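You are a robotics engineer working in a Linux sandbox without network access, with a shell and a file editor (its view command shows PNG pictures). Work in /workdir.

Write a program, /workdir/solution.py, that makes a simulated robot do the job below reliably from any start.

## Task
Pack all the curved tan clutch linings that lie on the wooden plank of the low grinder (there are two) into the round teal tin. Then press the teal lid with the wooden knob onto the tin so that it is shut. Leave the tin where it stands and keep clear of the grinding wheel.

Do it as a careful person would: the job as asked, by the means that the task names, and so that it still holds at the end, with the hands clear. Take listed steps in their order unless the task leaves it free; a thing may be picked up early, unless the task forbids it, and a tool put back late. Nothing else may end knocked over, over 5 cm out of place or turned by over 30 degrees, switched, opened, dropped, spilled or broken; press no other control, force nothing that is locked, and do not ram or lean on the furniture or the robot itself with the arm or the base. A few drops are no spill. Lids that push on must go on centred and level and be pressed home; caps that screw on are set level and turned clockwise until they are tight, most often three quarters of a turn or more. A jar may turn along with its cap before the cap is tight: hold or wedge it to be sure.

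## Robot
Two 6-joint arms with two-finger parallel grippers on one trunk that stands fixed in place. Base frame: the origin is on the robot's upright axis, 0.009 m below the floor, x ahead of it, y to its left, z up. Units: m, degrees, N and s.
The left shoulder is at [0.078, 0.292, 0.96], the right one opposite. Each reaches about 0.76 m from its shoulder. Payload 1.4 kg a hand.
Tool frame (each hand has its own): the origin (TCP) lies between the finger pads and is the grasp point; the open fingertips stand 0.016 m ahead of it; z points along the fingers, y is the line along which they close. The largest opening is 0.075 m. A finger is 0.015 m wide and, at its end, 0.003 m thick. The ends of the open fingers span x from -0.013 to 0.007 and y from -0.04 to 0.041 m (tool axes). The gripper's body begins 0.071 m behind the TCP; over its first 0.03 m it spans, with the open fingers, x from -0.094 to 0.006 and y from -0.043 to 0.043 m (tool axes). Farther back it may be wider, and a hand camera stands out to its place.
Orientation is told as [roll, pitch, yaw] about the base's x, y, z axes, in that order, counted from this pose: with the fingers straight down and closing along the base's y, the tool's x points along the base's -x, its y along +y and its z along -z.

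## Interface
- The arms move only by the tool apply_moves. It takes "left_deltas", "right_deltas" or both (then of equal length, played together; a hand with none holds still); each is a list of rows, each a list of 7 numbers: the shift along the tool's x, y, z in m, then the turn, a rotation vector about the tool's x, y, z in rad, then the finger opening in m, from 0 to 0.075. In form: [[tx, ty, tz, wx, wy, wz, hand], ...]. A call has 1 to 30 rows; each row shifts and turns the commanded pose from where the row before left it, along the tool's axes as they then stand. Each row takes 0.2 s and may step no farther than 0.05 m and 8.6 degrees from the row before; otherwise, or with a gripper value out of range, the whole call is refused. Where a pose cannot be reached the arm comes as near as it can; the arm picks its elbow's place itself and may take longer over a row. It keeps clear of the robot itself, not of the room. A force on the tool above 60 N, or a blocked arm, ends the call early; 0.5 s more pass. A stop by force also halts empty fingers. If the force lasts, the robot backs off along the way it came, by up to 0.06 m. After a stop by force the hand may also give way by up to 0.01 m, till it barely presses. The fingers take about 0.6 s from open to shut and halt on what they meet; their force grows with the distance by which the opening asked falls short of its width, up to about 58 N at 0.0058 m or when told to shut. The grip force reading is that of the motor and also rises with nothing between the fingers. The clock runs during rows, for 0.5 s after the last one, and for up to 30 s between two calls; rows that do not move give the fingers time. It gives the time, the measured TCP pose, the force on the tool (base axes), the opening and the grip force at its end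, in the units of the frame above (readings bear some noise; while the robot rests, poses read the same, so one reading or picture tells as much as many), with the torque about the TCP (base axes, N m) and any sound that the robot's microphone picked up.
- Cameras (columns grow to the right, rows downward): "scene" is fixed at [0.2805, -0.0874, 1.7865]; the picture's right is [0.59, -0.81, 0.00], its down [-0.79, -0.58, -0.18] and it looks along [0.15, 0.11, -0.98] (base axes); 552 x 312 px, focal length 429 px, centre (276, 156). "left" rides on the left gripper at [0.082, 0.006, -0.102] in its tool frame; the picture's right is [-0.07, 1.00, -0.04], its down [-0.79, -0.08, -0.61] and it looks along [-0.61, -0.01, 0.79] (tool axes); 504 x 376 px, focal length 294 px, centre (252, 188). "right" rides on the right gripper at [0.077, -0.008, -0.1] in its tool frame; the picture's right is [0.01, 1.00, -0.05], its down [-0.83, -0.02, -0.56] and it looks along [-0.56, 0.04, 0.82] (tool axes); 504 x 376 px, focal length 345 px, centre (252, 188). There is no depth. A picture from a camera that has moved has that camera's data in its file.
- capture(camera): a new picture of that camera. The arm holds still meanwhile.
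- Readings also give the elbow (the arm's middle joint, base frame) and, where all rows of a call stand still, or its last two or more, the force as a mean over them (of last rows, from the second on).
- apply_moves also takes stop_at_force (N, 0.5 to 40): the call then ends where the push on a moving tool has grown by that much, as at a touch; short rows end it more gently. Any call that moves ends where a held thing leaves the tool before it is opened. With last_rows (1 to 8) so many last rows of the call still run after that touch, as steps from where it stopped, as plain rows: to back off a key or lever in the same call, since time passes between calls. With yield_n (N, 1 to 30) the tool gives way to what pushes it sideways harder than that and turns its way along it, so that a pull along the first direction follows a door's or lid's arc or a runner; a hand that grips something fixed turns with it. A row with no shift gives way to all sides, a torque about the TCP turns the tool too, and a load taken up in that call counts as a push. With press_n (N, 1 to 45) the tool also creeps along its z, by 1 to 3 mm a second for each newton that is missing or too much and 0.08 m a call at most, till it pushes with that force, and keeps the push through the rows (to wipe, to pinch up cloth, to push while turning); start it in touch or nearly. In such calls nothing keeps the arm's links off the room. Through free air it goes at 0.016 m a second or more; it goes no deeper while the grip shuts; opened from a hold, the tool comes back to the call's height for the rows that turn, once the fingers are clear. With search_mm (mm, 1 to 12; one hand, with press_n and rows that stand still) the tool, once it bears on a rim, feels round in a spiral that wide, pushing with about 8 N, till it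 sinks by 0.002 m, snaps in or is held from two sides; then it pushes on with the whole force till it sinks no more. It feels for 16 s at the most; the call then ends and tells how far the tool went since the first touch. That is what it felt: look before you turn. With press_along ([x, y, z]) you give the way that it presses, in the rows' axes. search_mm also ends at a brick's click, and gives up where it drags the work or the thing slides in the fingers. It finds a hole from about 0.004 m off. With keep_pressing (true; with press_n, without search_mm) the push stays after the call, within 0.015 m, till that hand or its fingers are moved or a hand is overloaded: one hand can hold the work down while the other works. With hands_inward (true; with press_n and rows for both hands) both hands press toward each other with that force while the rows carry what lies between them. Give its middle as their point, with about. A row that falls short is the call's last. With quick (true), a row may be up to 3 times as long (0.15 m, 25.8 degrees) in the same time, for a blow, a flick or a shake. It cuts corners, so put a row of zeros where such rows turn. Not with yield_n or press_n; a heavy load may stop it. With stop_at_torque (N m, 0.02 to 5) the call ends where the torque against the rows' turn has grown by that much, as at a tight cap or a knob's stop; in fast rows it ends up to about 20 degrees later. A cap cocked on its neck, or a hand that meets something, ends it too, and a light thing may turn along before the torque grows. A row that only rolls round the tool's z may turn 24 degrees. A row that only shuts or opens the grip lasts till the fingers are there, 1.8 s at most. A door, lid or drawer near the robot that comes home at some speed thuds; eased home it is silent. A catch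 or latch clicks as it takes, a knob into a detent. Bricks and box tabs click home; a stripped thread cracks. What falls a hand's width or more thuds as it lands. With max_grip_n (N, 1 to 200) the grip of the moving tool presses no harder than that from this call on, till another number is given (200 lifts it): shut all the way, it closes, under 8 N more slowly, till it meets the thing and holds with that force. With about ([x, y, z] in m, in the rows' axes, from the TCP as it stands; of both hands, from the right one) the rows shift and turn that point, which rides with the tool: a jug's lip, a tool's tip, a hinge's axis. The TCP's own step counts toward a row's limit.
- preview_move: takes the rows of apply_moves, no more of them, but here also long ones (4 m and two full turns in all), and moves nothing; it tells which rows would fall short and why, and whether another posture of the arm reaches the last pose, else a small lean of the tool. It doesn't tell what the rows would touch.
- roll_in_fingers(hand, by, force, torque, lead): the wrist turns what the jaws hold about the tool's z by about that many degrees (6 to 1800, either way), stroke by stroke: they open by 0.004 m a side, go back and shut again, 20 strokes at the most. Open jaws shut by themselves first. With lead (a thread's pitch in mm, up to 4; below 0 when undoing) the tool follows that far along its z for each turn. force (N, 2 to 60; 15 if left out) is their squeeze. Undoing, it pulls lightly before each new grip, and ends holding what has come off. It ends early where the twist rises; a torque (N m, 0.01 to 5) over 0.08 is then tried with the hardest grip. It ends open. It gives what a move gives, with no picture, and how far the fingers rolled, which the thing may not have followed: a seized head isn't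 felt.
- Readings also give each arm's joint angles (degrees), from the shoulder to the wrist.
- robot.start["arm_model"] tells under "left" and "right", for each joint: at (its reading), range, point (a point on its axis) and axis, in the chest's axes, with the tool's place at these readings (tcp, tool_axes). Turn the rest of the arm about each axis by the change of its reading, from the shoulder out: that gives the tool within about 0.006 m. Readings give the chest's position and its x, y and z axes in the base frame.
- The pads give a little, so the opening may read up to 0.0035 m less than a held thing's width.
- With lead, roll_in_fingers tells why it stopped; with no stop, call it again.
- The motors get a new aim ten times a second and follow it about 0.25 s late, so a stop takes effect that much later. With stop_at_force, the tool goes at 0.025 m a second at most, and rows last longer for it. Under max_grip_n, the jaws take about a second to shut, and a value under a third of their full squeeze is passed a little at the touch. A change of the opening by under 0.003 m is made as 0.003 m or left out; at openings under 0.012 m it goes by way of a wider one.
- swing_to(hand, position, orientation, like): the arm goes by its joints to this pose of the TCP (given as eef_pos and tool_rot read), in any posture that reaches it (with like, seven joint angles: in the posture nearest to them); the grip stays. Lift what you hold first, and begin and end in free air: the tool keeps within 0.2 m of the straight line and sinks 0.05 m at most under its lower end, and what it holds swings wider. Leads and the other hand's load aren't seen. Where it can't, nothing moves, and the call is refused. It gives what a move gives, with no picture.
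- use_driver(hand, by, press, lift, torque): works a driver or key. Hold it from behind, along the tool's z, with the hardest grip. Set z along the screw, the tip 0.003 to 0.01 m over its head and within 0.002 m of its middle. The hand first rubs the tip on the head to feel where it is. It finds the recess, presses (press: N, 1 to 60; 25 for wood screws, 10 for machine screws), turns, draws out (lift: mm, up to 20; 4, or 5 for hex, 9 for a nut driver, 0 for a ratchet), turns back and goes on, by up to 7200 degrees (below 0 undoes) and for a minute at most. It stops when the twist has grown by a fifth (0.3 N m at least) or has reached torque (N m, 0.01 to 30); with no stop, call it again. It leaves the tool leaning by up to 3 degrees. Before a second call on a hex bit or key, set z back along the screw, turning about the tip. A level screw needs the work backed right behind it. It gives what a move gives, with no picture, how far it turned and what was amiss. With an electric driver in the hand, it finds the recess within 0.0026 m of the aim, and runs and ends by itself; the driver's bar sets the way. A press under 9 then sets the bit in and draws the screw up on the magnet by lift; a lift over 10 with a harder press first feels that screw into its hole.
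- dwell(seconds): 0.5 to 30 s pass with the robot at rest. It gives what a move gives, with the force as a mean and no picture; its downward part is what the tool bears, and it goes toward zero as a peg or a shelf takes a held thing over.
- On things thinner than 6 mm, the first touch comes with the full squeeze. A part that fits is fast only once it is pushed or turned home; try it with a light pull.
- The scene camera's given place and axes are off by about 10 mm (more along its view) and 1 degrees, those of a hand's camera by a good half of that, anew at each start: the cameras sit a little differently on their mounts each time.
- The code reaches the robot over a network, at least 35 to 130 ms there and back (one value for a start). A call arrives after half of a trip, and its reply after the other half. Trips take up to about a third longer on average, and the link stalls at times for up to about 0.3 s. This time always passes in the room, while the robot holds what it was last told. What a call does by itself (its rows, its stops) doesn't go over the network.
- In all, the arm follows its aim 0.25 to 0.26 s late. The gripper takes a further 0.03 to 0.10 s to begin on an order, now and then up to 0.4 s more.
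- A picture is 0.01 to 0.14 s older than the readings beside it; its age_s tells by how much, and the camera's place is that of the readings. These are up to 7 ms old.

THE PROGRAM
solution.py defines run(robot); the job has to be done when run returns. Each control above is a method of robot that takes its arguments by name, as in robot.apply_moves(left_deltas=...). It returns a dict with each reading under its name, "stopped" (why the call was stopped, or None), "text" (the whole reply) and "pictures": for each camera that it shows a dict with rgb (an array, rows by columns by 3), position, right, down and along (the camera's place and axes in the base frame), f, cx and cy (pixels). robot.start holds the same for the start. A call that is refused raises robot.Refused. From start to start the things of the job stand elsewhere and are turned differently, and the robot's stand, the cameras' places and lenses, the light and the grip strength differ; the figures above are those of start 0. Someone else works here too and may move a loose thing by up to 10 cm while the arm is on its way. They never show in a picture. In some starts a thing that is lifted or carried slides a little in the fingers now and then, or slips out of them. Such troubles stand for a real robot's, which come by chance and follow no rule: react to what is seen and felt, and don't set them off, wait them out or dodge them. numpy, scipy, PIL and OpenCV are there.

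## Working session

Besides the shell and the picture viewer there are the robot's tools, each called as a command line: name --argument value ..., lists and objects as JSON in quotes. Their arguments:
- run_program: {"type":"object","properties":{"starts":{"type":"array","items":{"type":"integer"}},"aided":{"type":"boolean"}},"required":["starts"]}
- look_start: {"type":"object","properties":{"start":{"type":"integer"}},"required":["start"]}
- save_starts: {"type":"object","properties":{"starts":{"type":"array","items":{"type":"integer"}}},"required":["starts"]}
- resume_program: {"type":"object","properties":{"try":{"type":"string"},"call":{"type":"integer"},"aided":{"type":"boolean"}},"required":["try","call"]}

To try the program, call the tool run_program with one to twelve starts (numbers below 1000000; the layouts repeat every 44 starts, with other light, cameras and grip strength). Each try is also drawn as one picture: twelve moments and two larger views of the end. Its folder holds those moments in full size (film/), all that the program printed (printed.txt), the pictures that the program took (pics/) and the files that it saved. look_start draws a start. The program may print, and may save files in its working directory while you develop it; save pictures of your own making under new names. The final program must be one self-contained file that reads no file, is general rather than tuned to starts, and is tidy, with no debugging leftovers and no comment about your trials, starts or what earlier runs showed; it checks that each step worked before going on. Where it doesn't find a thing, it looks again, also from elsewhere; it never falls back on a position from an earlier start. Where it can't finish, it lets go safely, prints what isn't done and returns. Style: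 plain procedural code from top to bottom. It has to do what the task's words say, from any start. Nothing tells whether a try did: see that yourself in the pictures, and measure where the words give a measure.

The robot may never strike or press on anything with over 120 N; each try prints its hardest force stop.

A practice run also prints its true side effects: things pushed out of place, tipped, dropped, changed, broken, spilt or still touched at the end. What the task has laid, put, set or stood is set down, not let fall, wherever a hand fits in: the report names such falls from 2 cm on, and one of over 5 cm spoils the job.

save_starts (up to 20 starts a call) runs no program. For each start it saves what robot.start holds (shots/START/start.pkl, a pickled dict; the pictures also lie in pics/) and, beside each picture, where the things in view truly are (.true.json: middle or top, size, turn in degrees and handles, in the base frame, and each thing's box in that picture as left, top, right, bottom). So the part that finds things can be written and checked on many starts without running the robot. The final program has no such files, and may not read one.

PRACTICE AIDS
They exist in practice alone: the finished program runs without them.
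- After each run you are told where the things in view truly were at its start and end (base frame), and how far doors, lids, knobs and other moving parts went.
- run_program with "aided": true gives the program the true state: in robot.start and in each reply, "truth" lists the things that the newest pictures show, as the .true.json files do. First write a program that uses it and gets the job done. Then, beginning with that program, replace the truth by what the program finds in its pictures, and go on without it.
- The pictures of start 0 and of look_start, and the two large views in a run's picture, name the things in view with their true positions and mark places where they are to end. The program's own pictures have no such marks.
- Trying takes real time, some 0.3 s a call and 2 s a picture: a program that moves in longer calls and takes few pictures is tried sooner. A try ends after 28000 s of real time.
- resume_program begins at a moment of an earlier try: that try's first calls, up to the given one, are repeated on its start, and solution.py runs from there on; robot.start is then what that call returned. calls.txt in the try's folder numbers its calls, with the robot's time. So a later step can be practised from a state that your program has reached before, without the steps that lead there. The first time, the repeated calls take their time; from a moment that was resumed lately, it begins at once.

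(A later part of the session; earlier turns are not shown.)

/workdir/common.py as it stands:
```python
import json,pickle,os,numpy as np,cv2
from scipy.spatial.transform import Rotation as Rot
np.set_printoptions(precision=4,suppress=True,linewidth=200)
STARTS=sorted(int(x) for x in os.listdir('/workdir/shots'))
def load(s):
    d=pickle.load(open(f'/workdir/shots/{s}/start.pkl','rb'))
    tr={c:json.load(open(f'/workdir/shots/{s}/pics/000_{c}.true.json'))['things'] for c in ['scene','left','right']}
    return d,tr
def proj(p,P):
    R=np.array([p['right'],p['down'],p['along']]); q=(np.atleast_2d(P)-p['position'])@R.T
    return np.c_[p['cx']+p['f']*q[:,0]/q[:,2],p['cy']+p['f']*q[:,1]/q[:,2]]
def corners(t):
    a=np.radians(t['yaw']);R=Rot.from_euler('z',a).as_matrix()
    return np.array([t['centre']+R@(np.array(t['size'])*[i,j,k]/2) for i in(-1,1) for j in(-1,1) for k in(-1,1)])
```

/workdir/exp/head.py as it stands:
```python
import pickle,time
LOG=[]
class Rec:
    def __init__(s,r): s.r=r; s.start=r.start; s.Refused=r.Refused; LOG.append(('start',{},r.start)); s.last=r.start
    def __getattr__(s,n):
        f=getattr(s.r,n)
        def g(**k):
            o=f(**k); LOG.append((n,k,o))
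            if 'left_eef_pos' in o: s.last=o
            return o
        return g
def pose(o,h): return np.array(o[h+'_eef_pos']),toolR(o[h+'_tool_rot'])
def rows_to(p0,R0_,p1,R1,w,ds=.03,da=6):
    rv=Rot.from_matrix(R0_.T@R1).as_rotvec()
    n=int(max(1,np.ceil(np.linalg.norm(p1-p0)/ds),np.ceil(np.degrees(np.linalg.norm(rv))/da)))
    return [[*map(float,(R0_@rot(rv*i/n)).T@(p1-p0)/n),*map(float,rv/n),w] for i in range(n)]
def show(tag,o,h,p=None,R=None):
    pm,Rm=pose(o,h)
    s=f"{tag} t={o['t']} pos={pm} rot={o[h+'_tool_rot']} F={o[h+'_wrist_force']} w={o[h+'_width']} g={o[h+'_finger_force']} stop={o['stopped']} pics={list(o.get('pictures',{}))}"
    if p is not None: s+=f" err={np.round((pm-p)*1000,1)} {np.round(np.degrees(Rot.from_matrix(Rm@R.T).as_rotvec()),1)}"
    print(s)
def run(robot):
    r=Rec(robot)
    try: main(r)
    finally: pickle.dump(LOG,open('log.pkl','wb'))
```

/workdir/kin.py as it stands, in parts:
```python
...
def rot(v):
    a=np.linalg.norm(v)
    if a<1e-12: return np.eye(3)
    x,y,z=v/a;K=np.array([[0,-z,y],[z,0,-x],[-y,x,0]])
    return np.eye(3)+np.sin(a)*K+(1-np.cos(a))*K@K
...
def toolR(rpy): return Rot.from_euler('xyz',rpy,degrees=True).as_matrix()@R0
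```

```bash
cd /workdir; ls -R runs/005_start0 | head -40; grep -v '^left_\|^right_\|^chest' runs/005_start0/printed.txt | cut -c1-260 | head -48; cat runs/005_start0/calls.txt | cut -c1-150| head -8
```

```text
runs/005_start0:
calls.txt
film
film.png
log.pkl
pics
printed.txt
solution.py

runs/005_start0/film:
00_0s.png
01_0s.png
02_5s.png
03_5s.png
04_11s.png
05_11s.png
06_16s.png
07_16s.png
08_20s.png
09_20s.png
10_23s.png
11_23s.png

runs/005_start0/pics:
000_left.json
000_left.png
000_right.json
000_right.png
000_scene.json
000_scene.png
025_left.json
025_left.png
026_right.json
026_right.png
027_scene.json
027_scene.png
031_left.json
031_left.png
033_left.json
033_left.png
zero t=0.8 pos=[0.3619 0.1577 0.8849] rot=[0.2, -0.3, -0.1] F=[-0.3, 0.5, 0.5] w=0.075 g=0.0 stop=None pics=[] err=[0.  0.1 0. ] [0. 0. 0.]
zero t=1.6 pos=[0.3619 0.1577 0.8849] rot=[0.2, -0.3, -0.1] F=[0.2, -0.3, -0.3] w=0.075 g=0.1 stop=None pics=[] err=[0.  0.1 0. ] [0. 0. 0.]
t: 1.6
left joints allow a turn about the tool's z of: [150.0, -90.0]
['stopped', 'text', 't', 'left_eef_pos', 'left_tool_rot', 'left_wrist_force', 'left_mean force', 'left_ft_torque', 'left_width', 'left_finger_force', 'left_joint angles', 'left_elbow', 'right_eef_pos', 'right_tool_rot', 'right_wrist_force', 'right_mean force',
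mv t=3.0 pos=[0.4015 0.1486 0.8055] rot=[-0.1, -10.7, -19.3] F=[0.5, -0.1, 2.8] w=0.075 g=0.1 stop=None pics=[] err=[ 1.5 -1.4  5.5] [-0.3 -0.6  0.7]
     [23.7, 31.8, 0.0, 104.3, 33.3, 90.7, 4.3]
mv t=4.3 pos=[0.452  0.1016 0.7264] rot=[0.2, -30.5, -29.6] F=[1.1, -0.7, 2.0] w=0.075 g=0.0 stop=None pics=[] err=[2.  1.6 6.4] [-0.1 -0.5  0.5]
     [26.6, 42.8, 0.0, 112.7, -6.0, 88.7, -2.6]
mv t=5.1 pos=[0.4519 0.1015 0.7264] rot=[0.2, -30.5, -29.6] F=[-0.1, -0.2, 1.6] w=0.075 g=0.2 stop=None pics=[] err=[1.9 1.5 6.4] [-0.1 -0.5  0.5]
     [26.6, 42.8, 0.0, 112.7, -6.0, 88.7, -2.6]
mv t=5.9 pos=[0.4519 0.1016 0.7264] rot=[0.2, -30.5, -29.6] F=[-1.6, 0.9, 0.9] w=0.075 g=0.0 stop=None pics=[] err=[1.9 1.6 4.4] [-0.1 -0.5  0.5]
     [26.6, 42.8, 0.0, 112.7, -6.0, 88.7, -2.6]
mv t=6.7 pos=[0.451  0.1012 0.726 ] rot=[0.2, -30.3, -29.6] F=[-1.0, 2.0, 0.0] w=0.075 g=0.1 stop=None pics=[] err=[1.  1.2 2. ] [ 0.  -0.3  0.5]
     [26.7, 42.8, 0.0, 112.7, -5.7, 88.7, -2.6]
mv t=7.5 pos=[0.4505 0.1019 0.7261] rot=[0.2, -30.0, -29.6] F=[-2.4, 1.3, -0.9] w=0.075 g=0.1 stop=None pics=[] err=[0.5 1.9 0.1] [ 0.2 -0.1  0.5]
     [26.7, 42.8, 0.0, 112.7, -5.4, 88.7, -2.6]
mv t=8.2 pos=[0.4505 0.1019 0.7261] rot=[0.2, -30.0, -29.6] F=[-2.3, 2.0, 0.1] w=0.075 g=0.1 stop=None pics=[] err=[ 0.5  1.9 -1.9] [ 0.2 -0.1  0.5]
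     [26.7, 42.8, 0.0, 112.6, -5.3, 88.7, -2.6]
mv t=9.0 pos=[0.449  0.1022 0.7258] rot=[0.2, -29.6, -29.6] F=[3.2, -0.3, -3.6] w=0.075 g=0.0 stop=None pics=[] err=[-1.   2.2 -4.2] [0.3 0.3 0.5]
     [26.7, 42.7, 0.0, 112.6, -4.9, 88.7, -2.6]
mv t=9.8 pos=[0.4476 0.1033 0.7278] rot=[0.1, -29.1, -29.6] F=[1.4, -0.1, -3.7] w=0.075 g=0.0 stop=None pics=[] err=[-2.4  3.3 -7.2] [0.5 0.7 0.4]
     [26.7, 42.3, 0.0, 112.6, -3.9, 88.7, -2.6]
mv t=10.6 pos=[0.4478 0.1031 0.7334] rot=[0.1, -29.3, -29.7] F=[1.7, -0.9, -2.6] w=0.075 g=0.1 stop=None pics=[] err=[-2.2  3.1 -6.6] [0.4 0.6 0.3]
     [26.7, 41.3, 0.0, 112.6, -3.2, 88.7, -2.6]
mv t=11.3 pos=[0.4484 0.1036 0.7336] rot=[0.1, -29.3, -29.7] F=[2.2, -1.6, -3.1] w=0.075 g=0.1 stop=None pics=[] err=[-1.6  1.6 -6.4] [0.4 0.6 0.3]
     [26.6, 41.3, 0.0, 112.6, -3.2, 88.6, -2.7]
mv t=12.1 pos=[0.4485 0.1044 0.7335] rot=[0.1, -29.3, -29.8] F=[1.1, -0.8, -1.8] w=0.075 g=0.1 stop=None pics=[] err=[-1.5  0.4 -6.5] [0.4 0.6 0.2]
     [26.4, 41.3, 0.0, 112.6, -3.2, 88.5, -2.9]
mv t=12.9 pos=[0.4488 0.1049 0.7341] rot=[0.1, -29.4, -29.9] F=[1.9, -1.4, -3.0] w=0.075 g=0.0 stop=None pics=[] err=[-1.2 -1.1 -5.9] [0.4 0.5 0.1]
     [26.4, 41.2, 0.0, 112.6, -3.1, 88.4, -3.1]
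mv t=13.7 pos=[0.4489 0.1096 0.7347] rot=[0.1, -29.2, -29.9] F=[3.6, -2.8, -2.9] w=0.075 g=0.0 stop=None pics=[] err=[-1.1 -0.4 -5.3] [0.5 0.6 0.1]
     [25.8, 40.8, 0.0, 113.1, -3.1, 88.1, -3.6]
mv t=14.4 pos=[0.4475 0.1189 0.7346] rot=[0.1, -29.0, -29.8] F=[4.4, -2.5, -2.1] w=0.075 g=0.0 stop=None pics=[] err=[-2.5 -1.1 -5.4] [0.6 0.8 0.2]
     [24.5, 40.2, 0.0, 114.3, -3.5, 87.5, -4.6]
mv t=15.2 pos=[0.4462 0.1119 0.7351] rot=[-0.1, -29.2, -30.0] F=[-1.1, 1.4, -0.3] w=0.075 g=0.1 stop=None pics=[] err=[-3.8  1.9 -4.9] [ 0.3  0.7 -0. ]
     [25.5, 40.3, 0.0, 114.1, -3.5, 87.8, -3.9]
mv t=16.0 pos=[0.4485 0.1006 0.7393] rot=[-0.1, -30.1, -30.2] F=[-0.6, 1.6, -0.1] w=0.075 g=0.1 stop=None pics=[] err=[-1.5  0.6 -0.7] [-0.1 -0.  -0.3]
     [26.8, 40.3, 0.0, 113.0, -3.4, 88.2, -2.9]
mv t=16.8 pos=[0.4469 0.1013 0.721 ] rot=[-0.1, -29.6, -30.2] F=[-3.0, 1.5, 2.6] w=0.075 g=0.0 stop=None pics=[] err=[-3.1  1.3  1. ] [ 0.1  0.4 -0.2]
     [26.8, 43.3, 0.0, 113.0, -5.9, 88.2, -2.9]
dwell t=19.4 pos=[0.4471 0.1012 0.7208] rot=[-0.1, -29.7, -30.2] F=[-2.7, 2.6, 2.6] w=0.075 g=0.0 stop=None pics=[] err=[-2.9  1.2  0.8] [ 0.1  0.3 -0.2]
taken
['stopped', 'text', 'taken', 'truth', 'pictures']
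{'stopped': None, 'text': 'left hand would fall short: row 2 (row 2: joint 2 at its end (1 is at the shoulder); short by 0.145 m and 0.0 degrees; no clear posture reaches the last pose from here)', 'left hand would fall short': 'row 2 (row 2: joint 2 at its en
swing t=20.9 pos=[0.3974 0.1018 0.8439] rot=[0.3, 0.9, 0.1] F=[5.1, -2.1, -1.2] w=0.075 g=0.0 stop=None pics=[] err=[-2.6  1.8 -6.1] [0.3 0.9 0.1]
t: 20.9
zero t=22.1 pos=[0.3986 0.1018 0.845 ] rot=[0.2, 0.9, 0.1] F=[3.3, -1.3, -1.0] w=0.0304 g=0.0 stop=None pics=[] err=[-1.4  1.8 -5. ] [0.2 0.9 0.1]
1 0.8 s apply_moves
2 1.6 s apply_moves
3 3.0 s apply_moves
4 4.3 s apply_moves
5 5.1 s apply_moves
6 5.9 s apply_moves
7 6.7 s apply_moves
8 7.5 s apply_moves
```

View /workdir/runs/005_start0/film.png

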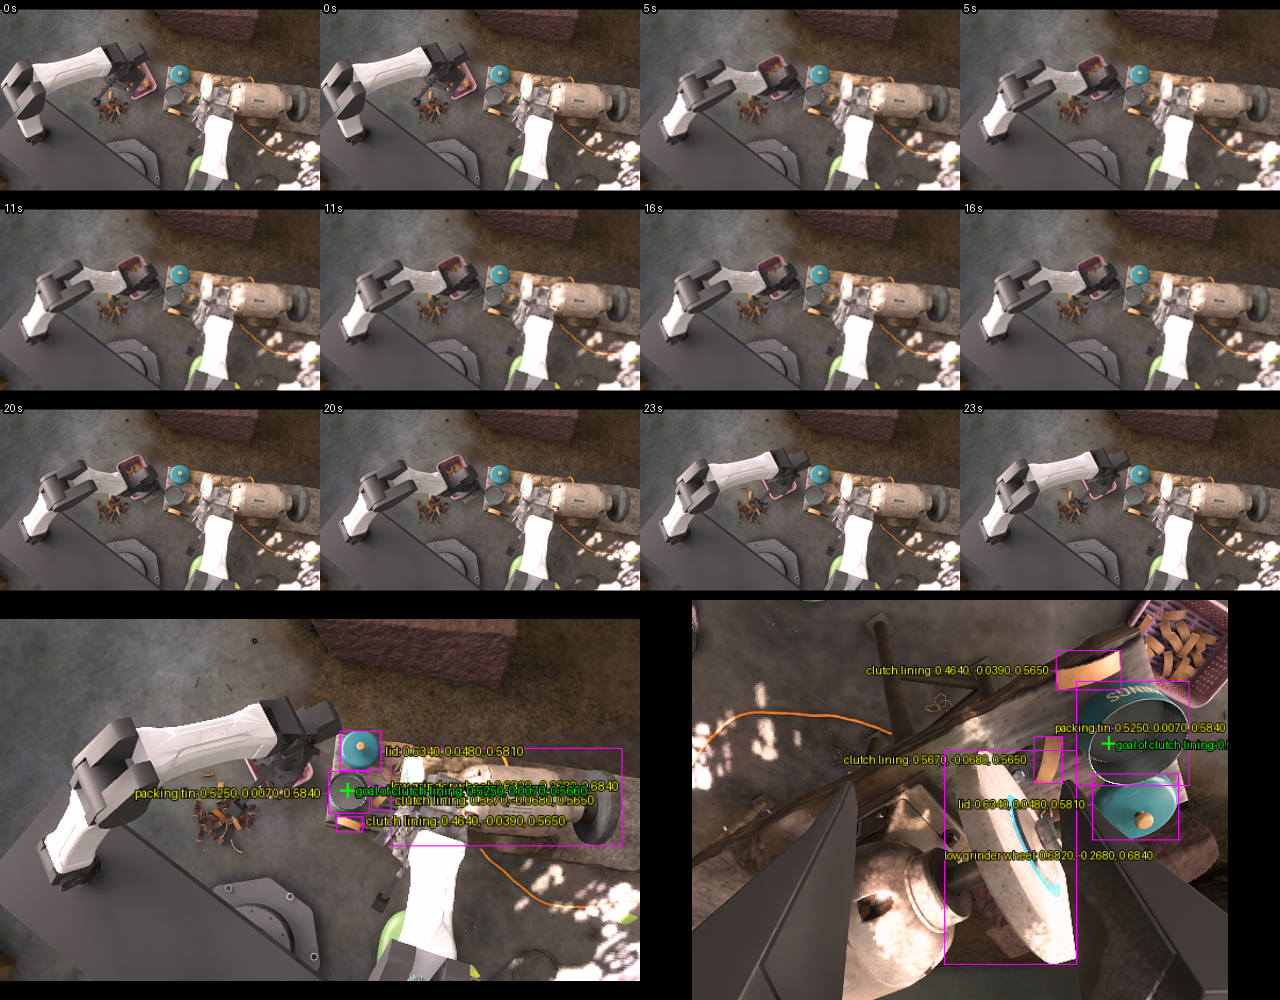

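```bash
cd /workdir; cat >> exp/head.py <<'E'
CMD={}
def go(r,h,p,R,w=.075,**k):
    if h not in CMD: CMD[h]=pose(r.start,h)
    p=np.array(p,float); rows=rows_to(*CMD[h],p,R,w)
    for i in range(0,len(rows),30):
        o=r.apply_moves(**{h+'_deltas':rows[i:i+30]},**k)
    CMD[h]=(p,R); show('go '+h,o,h,p,R); return o
def cam_in_tool(o,h):
    p,R=pose(o,h);c=o['pictures'][h]
    return R.T@(c['position']-p),R.T@np.array([c['right'],c['down'],c['along']]).T
E
cat > exp/e2.py <<'E'
def main(r):
    # right camera looks at the left gripper from the side
    go(r,'right',[.36,-.08,.93],toolR([0,-55,60]))
    for yaw in [0,-45,-90,-135,45,80]:
        go(r,'left',[.42,.10,.83],toolR([0,0,yaw]))
        r.capture(camera='right')
    go(r,'left',[.42,.10,.83],toolR([0,0,60]),.03);r.capture(camera='right')
    go(r,'left',[.42,.10,.83],toolR([0,0,60]),.0);r.capture(camera='right')
    go(r,'left',[.42,.10,.83],toolR([0,0,-30]),.03);r.capture(camera='right')
    go(r,'right',[.33,-.35,.93],toolR([0,0,0]))
    for p,rpy in [([.5,.05,.72],[0,-20,-30]),([.55,.08,.68],[0,-35,-25]),([.57,.08,.64],[0,-50,-25]),([.47,.04,.66],[0,-30,-30]),([.46,-.02,.64],[0,-20,-60]),([.43,-.02,.62],[0,-30,-20])]:
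        go(r,'left',p,toolR(rpy)); r.capture(camera='left')
E
cat kin.py exp/head.py exp/e2.py > solution.py
cat > grid.py <<'E'
import sys,cv2,numpy as np,glob
def grid(ims,out,n=3,sc=1):
    H=max(i.shape[0] for i in ims);W=max(i.shape[1] for i in ims)
    ims=[cv2.copyMakeBorder(i,0,H-i.shape[0],0,W-i.shape[1],0) for i in ims]
    while len(ims)%n: ims.append(ims[0]*0)
    g=np.vstack([np.hstack(ims[i:i+n]) for i in range(0,len(ims),n)])
    cv2.imwrite(out,cv2.resize(g,None,fx=sc,fy=sc,interpolation=cv2.INTER_AREA if sc<1 else cv2.INTER_CUBIC))
if __name__=='__main__':
    ims=[]
    for f in sys.argv[4:]:
        i=cv2.imread(f);cv2.putText(i,f.split('/')[-1][:-4],(3,15),0,.5,(0,255,255),1);ims.append(i)
    grid(ims,sys.argv[1],int(sys.argv[2]),float(sys.argv[3]))
E
```

```text
(no output)
```

run_program --starts '[0]' --aided true

```text
start 0: the program ran to its end; ended at 40 s after 32 calls; force stops 0; side effects: none; picture: runs/006_start0/film.png
truly, at the start (base frame, m): clutch lining middle [0.567, -0.068, 0.565], turned 173.0 degrees; packing tin middle [0.525, 0.007, 0.584], turned -90.0 degrees; clutch lining middle [0.464, -0.039, 0.565], turned -73.0 degrees; low grinder wheel middle [0.682, -0.268, 0.684], turned to -0.0 degrees (shut 0.0, open 360.0); lid middle [0.634, 0.048, 0.581], turned -90.0 degrees
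truly, at the end (base frame, m): clutch lining middle [0.567, -0.068, 0.565], turned 173.0 degrees; packing tin middle [0.523, 0.007, 0.584], turned -90.0 degrees; clutch lining middle [0.464, -0.039, 0.565], turned -73.0 degrees; lid middle [0.634, 0.048, 0.581], turned -90.0 degrees; low grinder switch middle [0.638, -0.309, 0.596], turned to -12.0 degrees (shut -12.0, open 12.0); low grinder wheel middle [0.682, -0.268, 0.684], turned to -0.0 degrees (shut 0.0, open 360.0)
truly, parts that move: low grinder wheel turns from 0 (shut) to 360 (open) degrees: -0 at the start, -0 to -0 on the way, -0 at the end; fan rotor turns from 0 (shut) to 360 (open) degrees: 0 at the start, 0 to 0 on the way, 0 at the end; low grinder switch turns from -12 (shut) to 12 (open) degrees: -12 at the start, -12 to -12 on the way, -12 at the end
.4 -3.2] [-0.3  0.8 -0.8]
go left t=4.7 pos=[0.4185 0.1024 0.8327] rot=[-0.2, -0.4, -0.3] F=[-7.6, 3.6, -0.2] w=0.075 g=0.1 stop=None pics=[] err=[-1.5  2.4  2.7] [-0.2 -0.4 -0.3]
go left t=7.0 pos=[0.421  0.1    0.8307] rot=[0.1, -0.1, -44.6] F=[0.3, 0.5, 1.4] w=0.075 g=0.0 stop=None pics=[] err=[1.  0.  0.7] [ 0.  -0.1  0.4]
go left t=9.3 pos=[0.4187 0.1023 0.8247] rot=[-0.8, 0.5, -89.7] F=[-2.2, 2.0, -0.3] w=0.075 g=0.2 stop=None pics=[] err=[-1.3  2.3 -5.3] [0.5 0.8 0.3]
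go left t=11.6 pos=[0.4191 0.1021 0.8258] rot=[-0.9, -0.2, -134.9] F=[4.6, -4.1, -1.0] w=0.075 g=0.0 stop=None pics=[] err=[-0.9  2.1 -4.2] [0.5 0.8 0.1]
go left t=18.3 pos=[0.4186 0.1003 0.8252] rot=[0.8, 0.3, 44.4] F=[3.8, -1.2, -0.5] w=0.075 g=0.0 stop=None pics=[] err=[-1.4  0.3 -4.8] [ 0.4  0.8 -0.6]
go left t=20.1 pos=[0.4189 0.0998 0.8255] rot=[0.9, -0.2, 79.4] F=[5.0, -1.6, -0.6] w=0.075 g=0.0 stop=None pics=[] err=[-1.1 -0.2 -4.5] [ 0.4  0.8 -0.6]
go left t=21.6 pos=[0.4193 0.0993 0.8329] rot=[-0.3, -0.2, 59.9] F=[-4.7, 2.1, 0.6] w=0.0304 g=0.1 stop=None pics=[] err=[-0.7 -0.7  2.9] [ 0.  -0.4 -0.1]
go left t=22.7 pos=[0.4196 0.0994 0.8329] rot=[-0.4, 0.1, 60.0] F=[-3.1, 1.0, 0.1] w=0.0 g=40.3 stop=None pics=[] err=[-0.4 -0.6  2.9] [-0.3 -0.3  0. ]
go left t=26.4 pos=[0.4217 0.101  0.8329] rot=[0.0, -0.5, -29.5] F=[-1.0, 1.0, 0.2] w=0.0301 g=0.1 stop=None pics=[] err=[1.7 1.  2.9] [-0.2 -0.4  0.5]
go right t=29.8 pos=[ 0.3299 -0.3499  0.9295] rot=[0.2, -0.3, 0.7] F=[-1.6, 1.0, -0.8] w=0.075 g=0.0 stop=None pics=[] err=[-0.1  0.1 -0.5] [ 0.2 -0.3  0.7]
go left t=31.5 pos=[0.5049 0.0513 0.728 ] rot=[0.1, -20.5, -29.8] F=[-7.1, 3.2, 3.0] w=0.0746 g=0.0 stop=None pics=[] err=[4.9 1.3 8. ] [-0.2 -0.5  0.2]
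go left t=32.8 pos=[0.5548 0.0783 0.6883] rot=[0.1, -35.4, -25.2] F=[0.4, -0.7, 2.5] w=0.0746 g=0.0 stop=None pics=[] err=[ 4.8 -1.7  8.3] [-0.1 -0.4 -0.1]
go left t=34.1 pos=[0.5755 0.0789 0.6486] rot=[-0.1, -50.7, -25.0] F=[0.6, -1.1, 3.0] w=0.0746 g=0.1 stop=None pics=[] err=[ 5.5 -1.1  8.6] [-0.4 -0.6 -0.1]
go left t=35.6 pos=[0.4671 0.0418 0.6538] rot=[-0.1, -29.6, -30.4] F=[1.4, -0.6, -4.2] w=0.0746 g=0.0 stop=None pics=[] err=[-2.9  1.8 -6.2] [ 0.1  0.4 -0.4]
go left t=37.5 pos=[ 0.4627 -0.0214  0.645 ] rot=[0.5, -20.4, -59.7] F=[-5.5, 5.6, 3.6] w=0.0746 g=0.1 stop=None pics=[] err=[ 2.7 -1.4  5. ] [-0.1 -0.6  0.5]
go left t=39.5 pos=[ 0.4269 -0.0163  0.6128] rot=[0.4, -28.9, -20.6] F=[3.1, -3.2, -4.5] w=0.0746 g=0.0 stop=None pics=[] err=[-3.1  3.7 -7.2] [ 0.7  0.9 -0.4]
```

```bash
cd /workdir; R=runs/006_start0/pics; python3 grid.py view/a.png 3 1 $(ls $R/*right.png | tail -9); python3 grid.py view/b.png 3 1 $(ls $R/*left.png | tail -6) runs/005_start0/pics/03?_left.png
```

```text
(no output)
```

View /workdir/view/a.png

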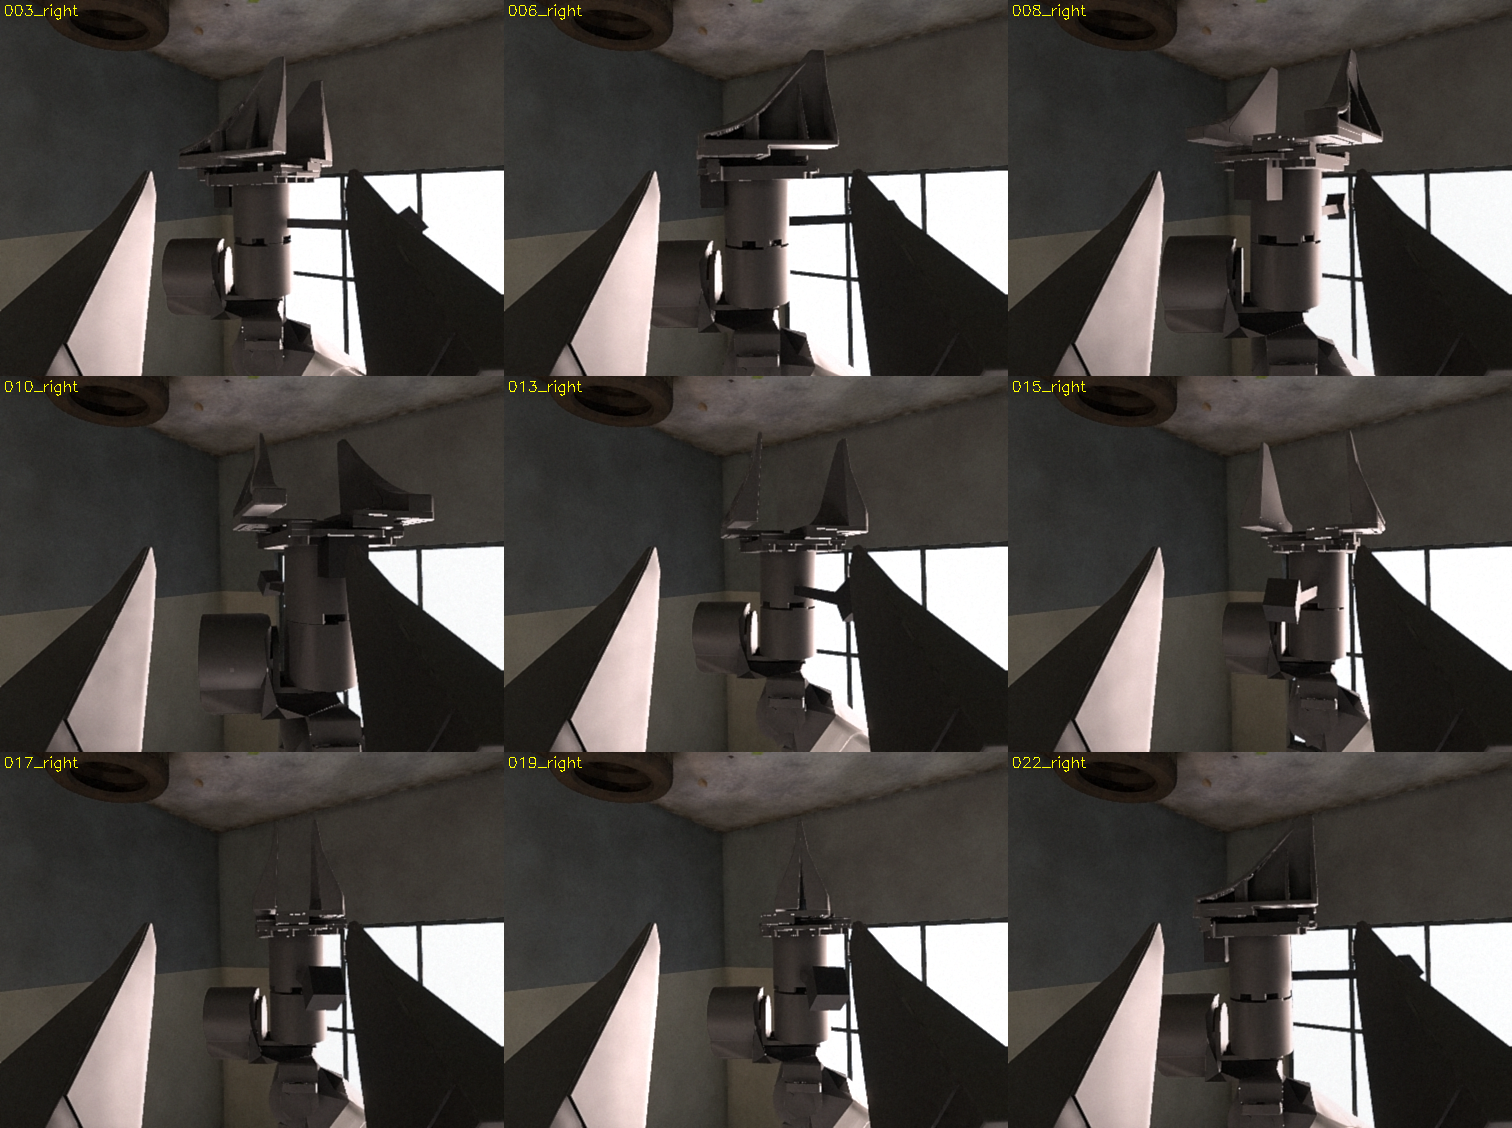

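View /workdir/view/b.png

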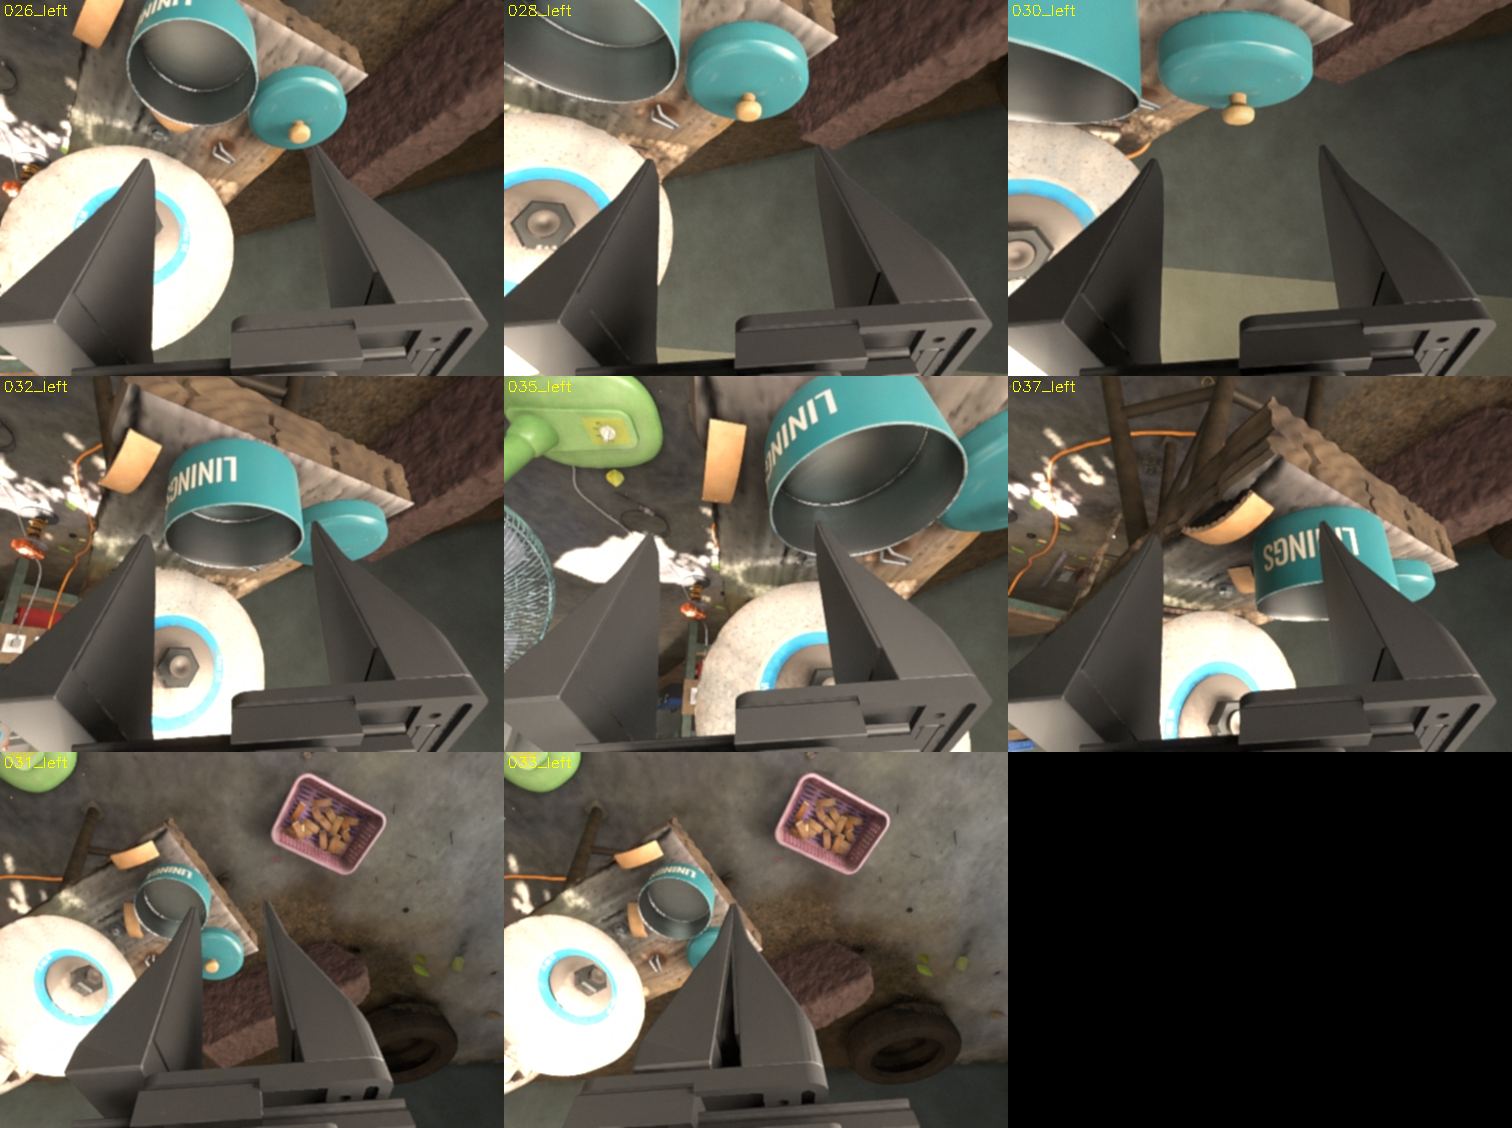

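```bash
cd /workdir; cat >> common.py <<'E'
from kin import *
def pose(o,h): return np.array(o[h+'_eef_pos']),toolR(o[h+'_tool_rot'])
def shots(run):
    L=pickle.load(open(run+'/log.pkl','rb')); out=[]; last=None
    for n,k,o in L:
        if 'left_eef_pos' in o: last=o
        for c,p in o.get('pictures',{}).items(): out.append((c,p,last,o.get('truth')))
    return out
def camR(p): return np.array([p['right'],p['down'],p['along']]).T
def moved(p,x):
    R=rot(x[3:])@camR(p); return dict(p,position=p['position']+x[:3],right=R[:,0],down=R[:,1],along=R[:,2])
E
cat > g1.py <<'E'
from common import *; from grid import grid
from scipy.optimize import least_squares
S=[s for s in shots('runs/006_start0')[3:] if s[0]=='right']
obs={0:[(282,57),(322,81)],1:[(311,50),None],2:[(265,68),(344,50)],3:[(261,57),(342,63)],4:[(256,56),(340,63)],5:[(257,67),(342,56)],8:[(300,62),None]}
def res(x,pr=False):
    r=[]
    for i,pts in obs.items():
        c,p,o,_=S[i];P,R=pose(o,'left');w=o['left_width']/2+.001
        q=proj(moved(p,x),[P+R@[x[6],-w,.016],P+R@[x[6],w,.016]][:]) if 0 else proj(moved(p,x[:6]),[P+R@[x[6],-w,.016],P+R@[x[6],w,.016]])
        for t in pts:
            if t is None: q=q[:1]
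        if len(q)==2: q=q[np.argsort(q[:,0])]
        for a,t in zip(q,pts): r+=list(a-t)
    return np.r_[r,x[:3]/.004,x[3:6]/.05]
s=least_squares(res,np.zeros(7));print(s.x,s.fun)
x=s.x[:6]
ims=[]
for i,ax,off in [(1,0,-.0375),(8,0,-.015),(6,1,0),(5,1,0)]:
    c,p,o,_=S[i];P,R=pose(o,'left')
    a,z=np.meshgrid(np.arange(-.15,.12,.0004),np.arange(-.25,.03,.0004))
    Q=np.zeros(a.shape+(3,));Q[...,ax]=a;Q[...,1-ax]=off;Q[...,2]=z
    q=proj(moved(p,x),Q.reshape(-1,3)@R.T+P).reshape(a.shape+(2,)).astype('f4')
    im=cv2.remap((255*(p['rgb'][...,::-1]/255)**.55).astype('u1'),q[...,0],q[...,1],cv2.INTER_CUBIC)
    g=im.copy()
    for v in np.arange(-14,12,2): cv2.line(g,(int((v+15)*25),0),(int((v+15)*25),700),(0,255,0));cv2.putText(im,str(v),(int((v+15)*25),690),0,.5,(0,255,255),2)
    for v in np.arange(-24,3,2): cv2.line(g,(0,int((v+25)*25)),(700,int((v+25)*25)),(0,255,0));cv2.putText(im,str(v),(0,int((v+25)*25)),0,.5,(0,255,255),2)
    ims.append(cv2.addWeighted(im,.75,g,.25,0))
grid(ims,'view/a.png',2)
E
python3 g1.py
```

```text
[-0.0101  0.0103 -0.0007  0.0198 -0.0127 -0.0718 -0.0002] [-0.4186 -0.923  -4.8744 -1.3655  3.2521 -0.409  -0.6779  0.4352 -0.4771  0.5228 -1.7537  1.3302 -1.5681  1.1715  2.6611  0.8933 -0.1085  0.0664  2.6169 -0.676   2.3969 -2.3033 -1.2019  1.2204
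 -2.5147  2.5778 -0.1772  0.3954 -0.2543 -1.4366]
```

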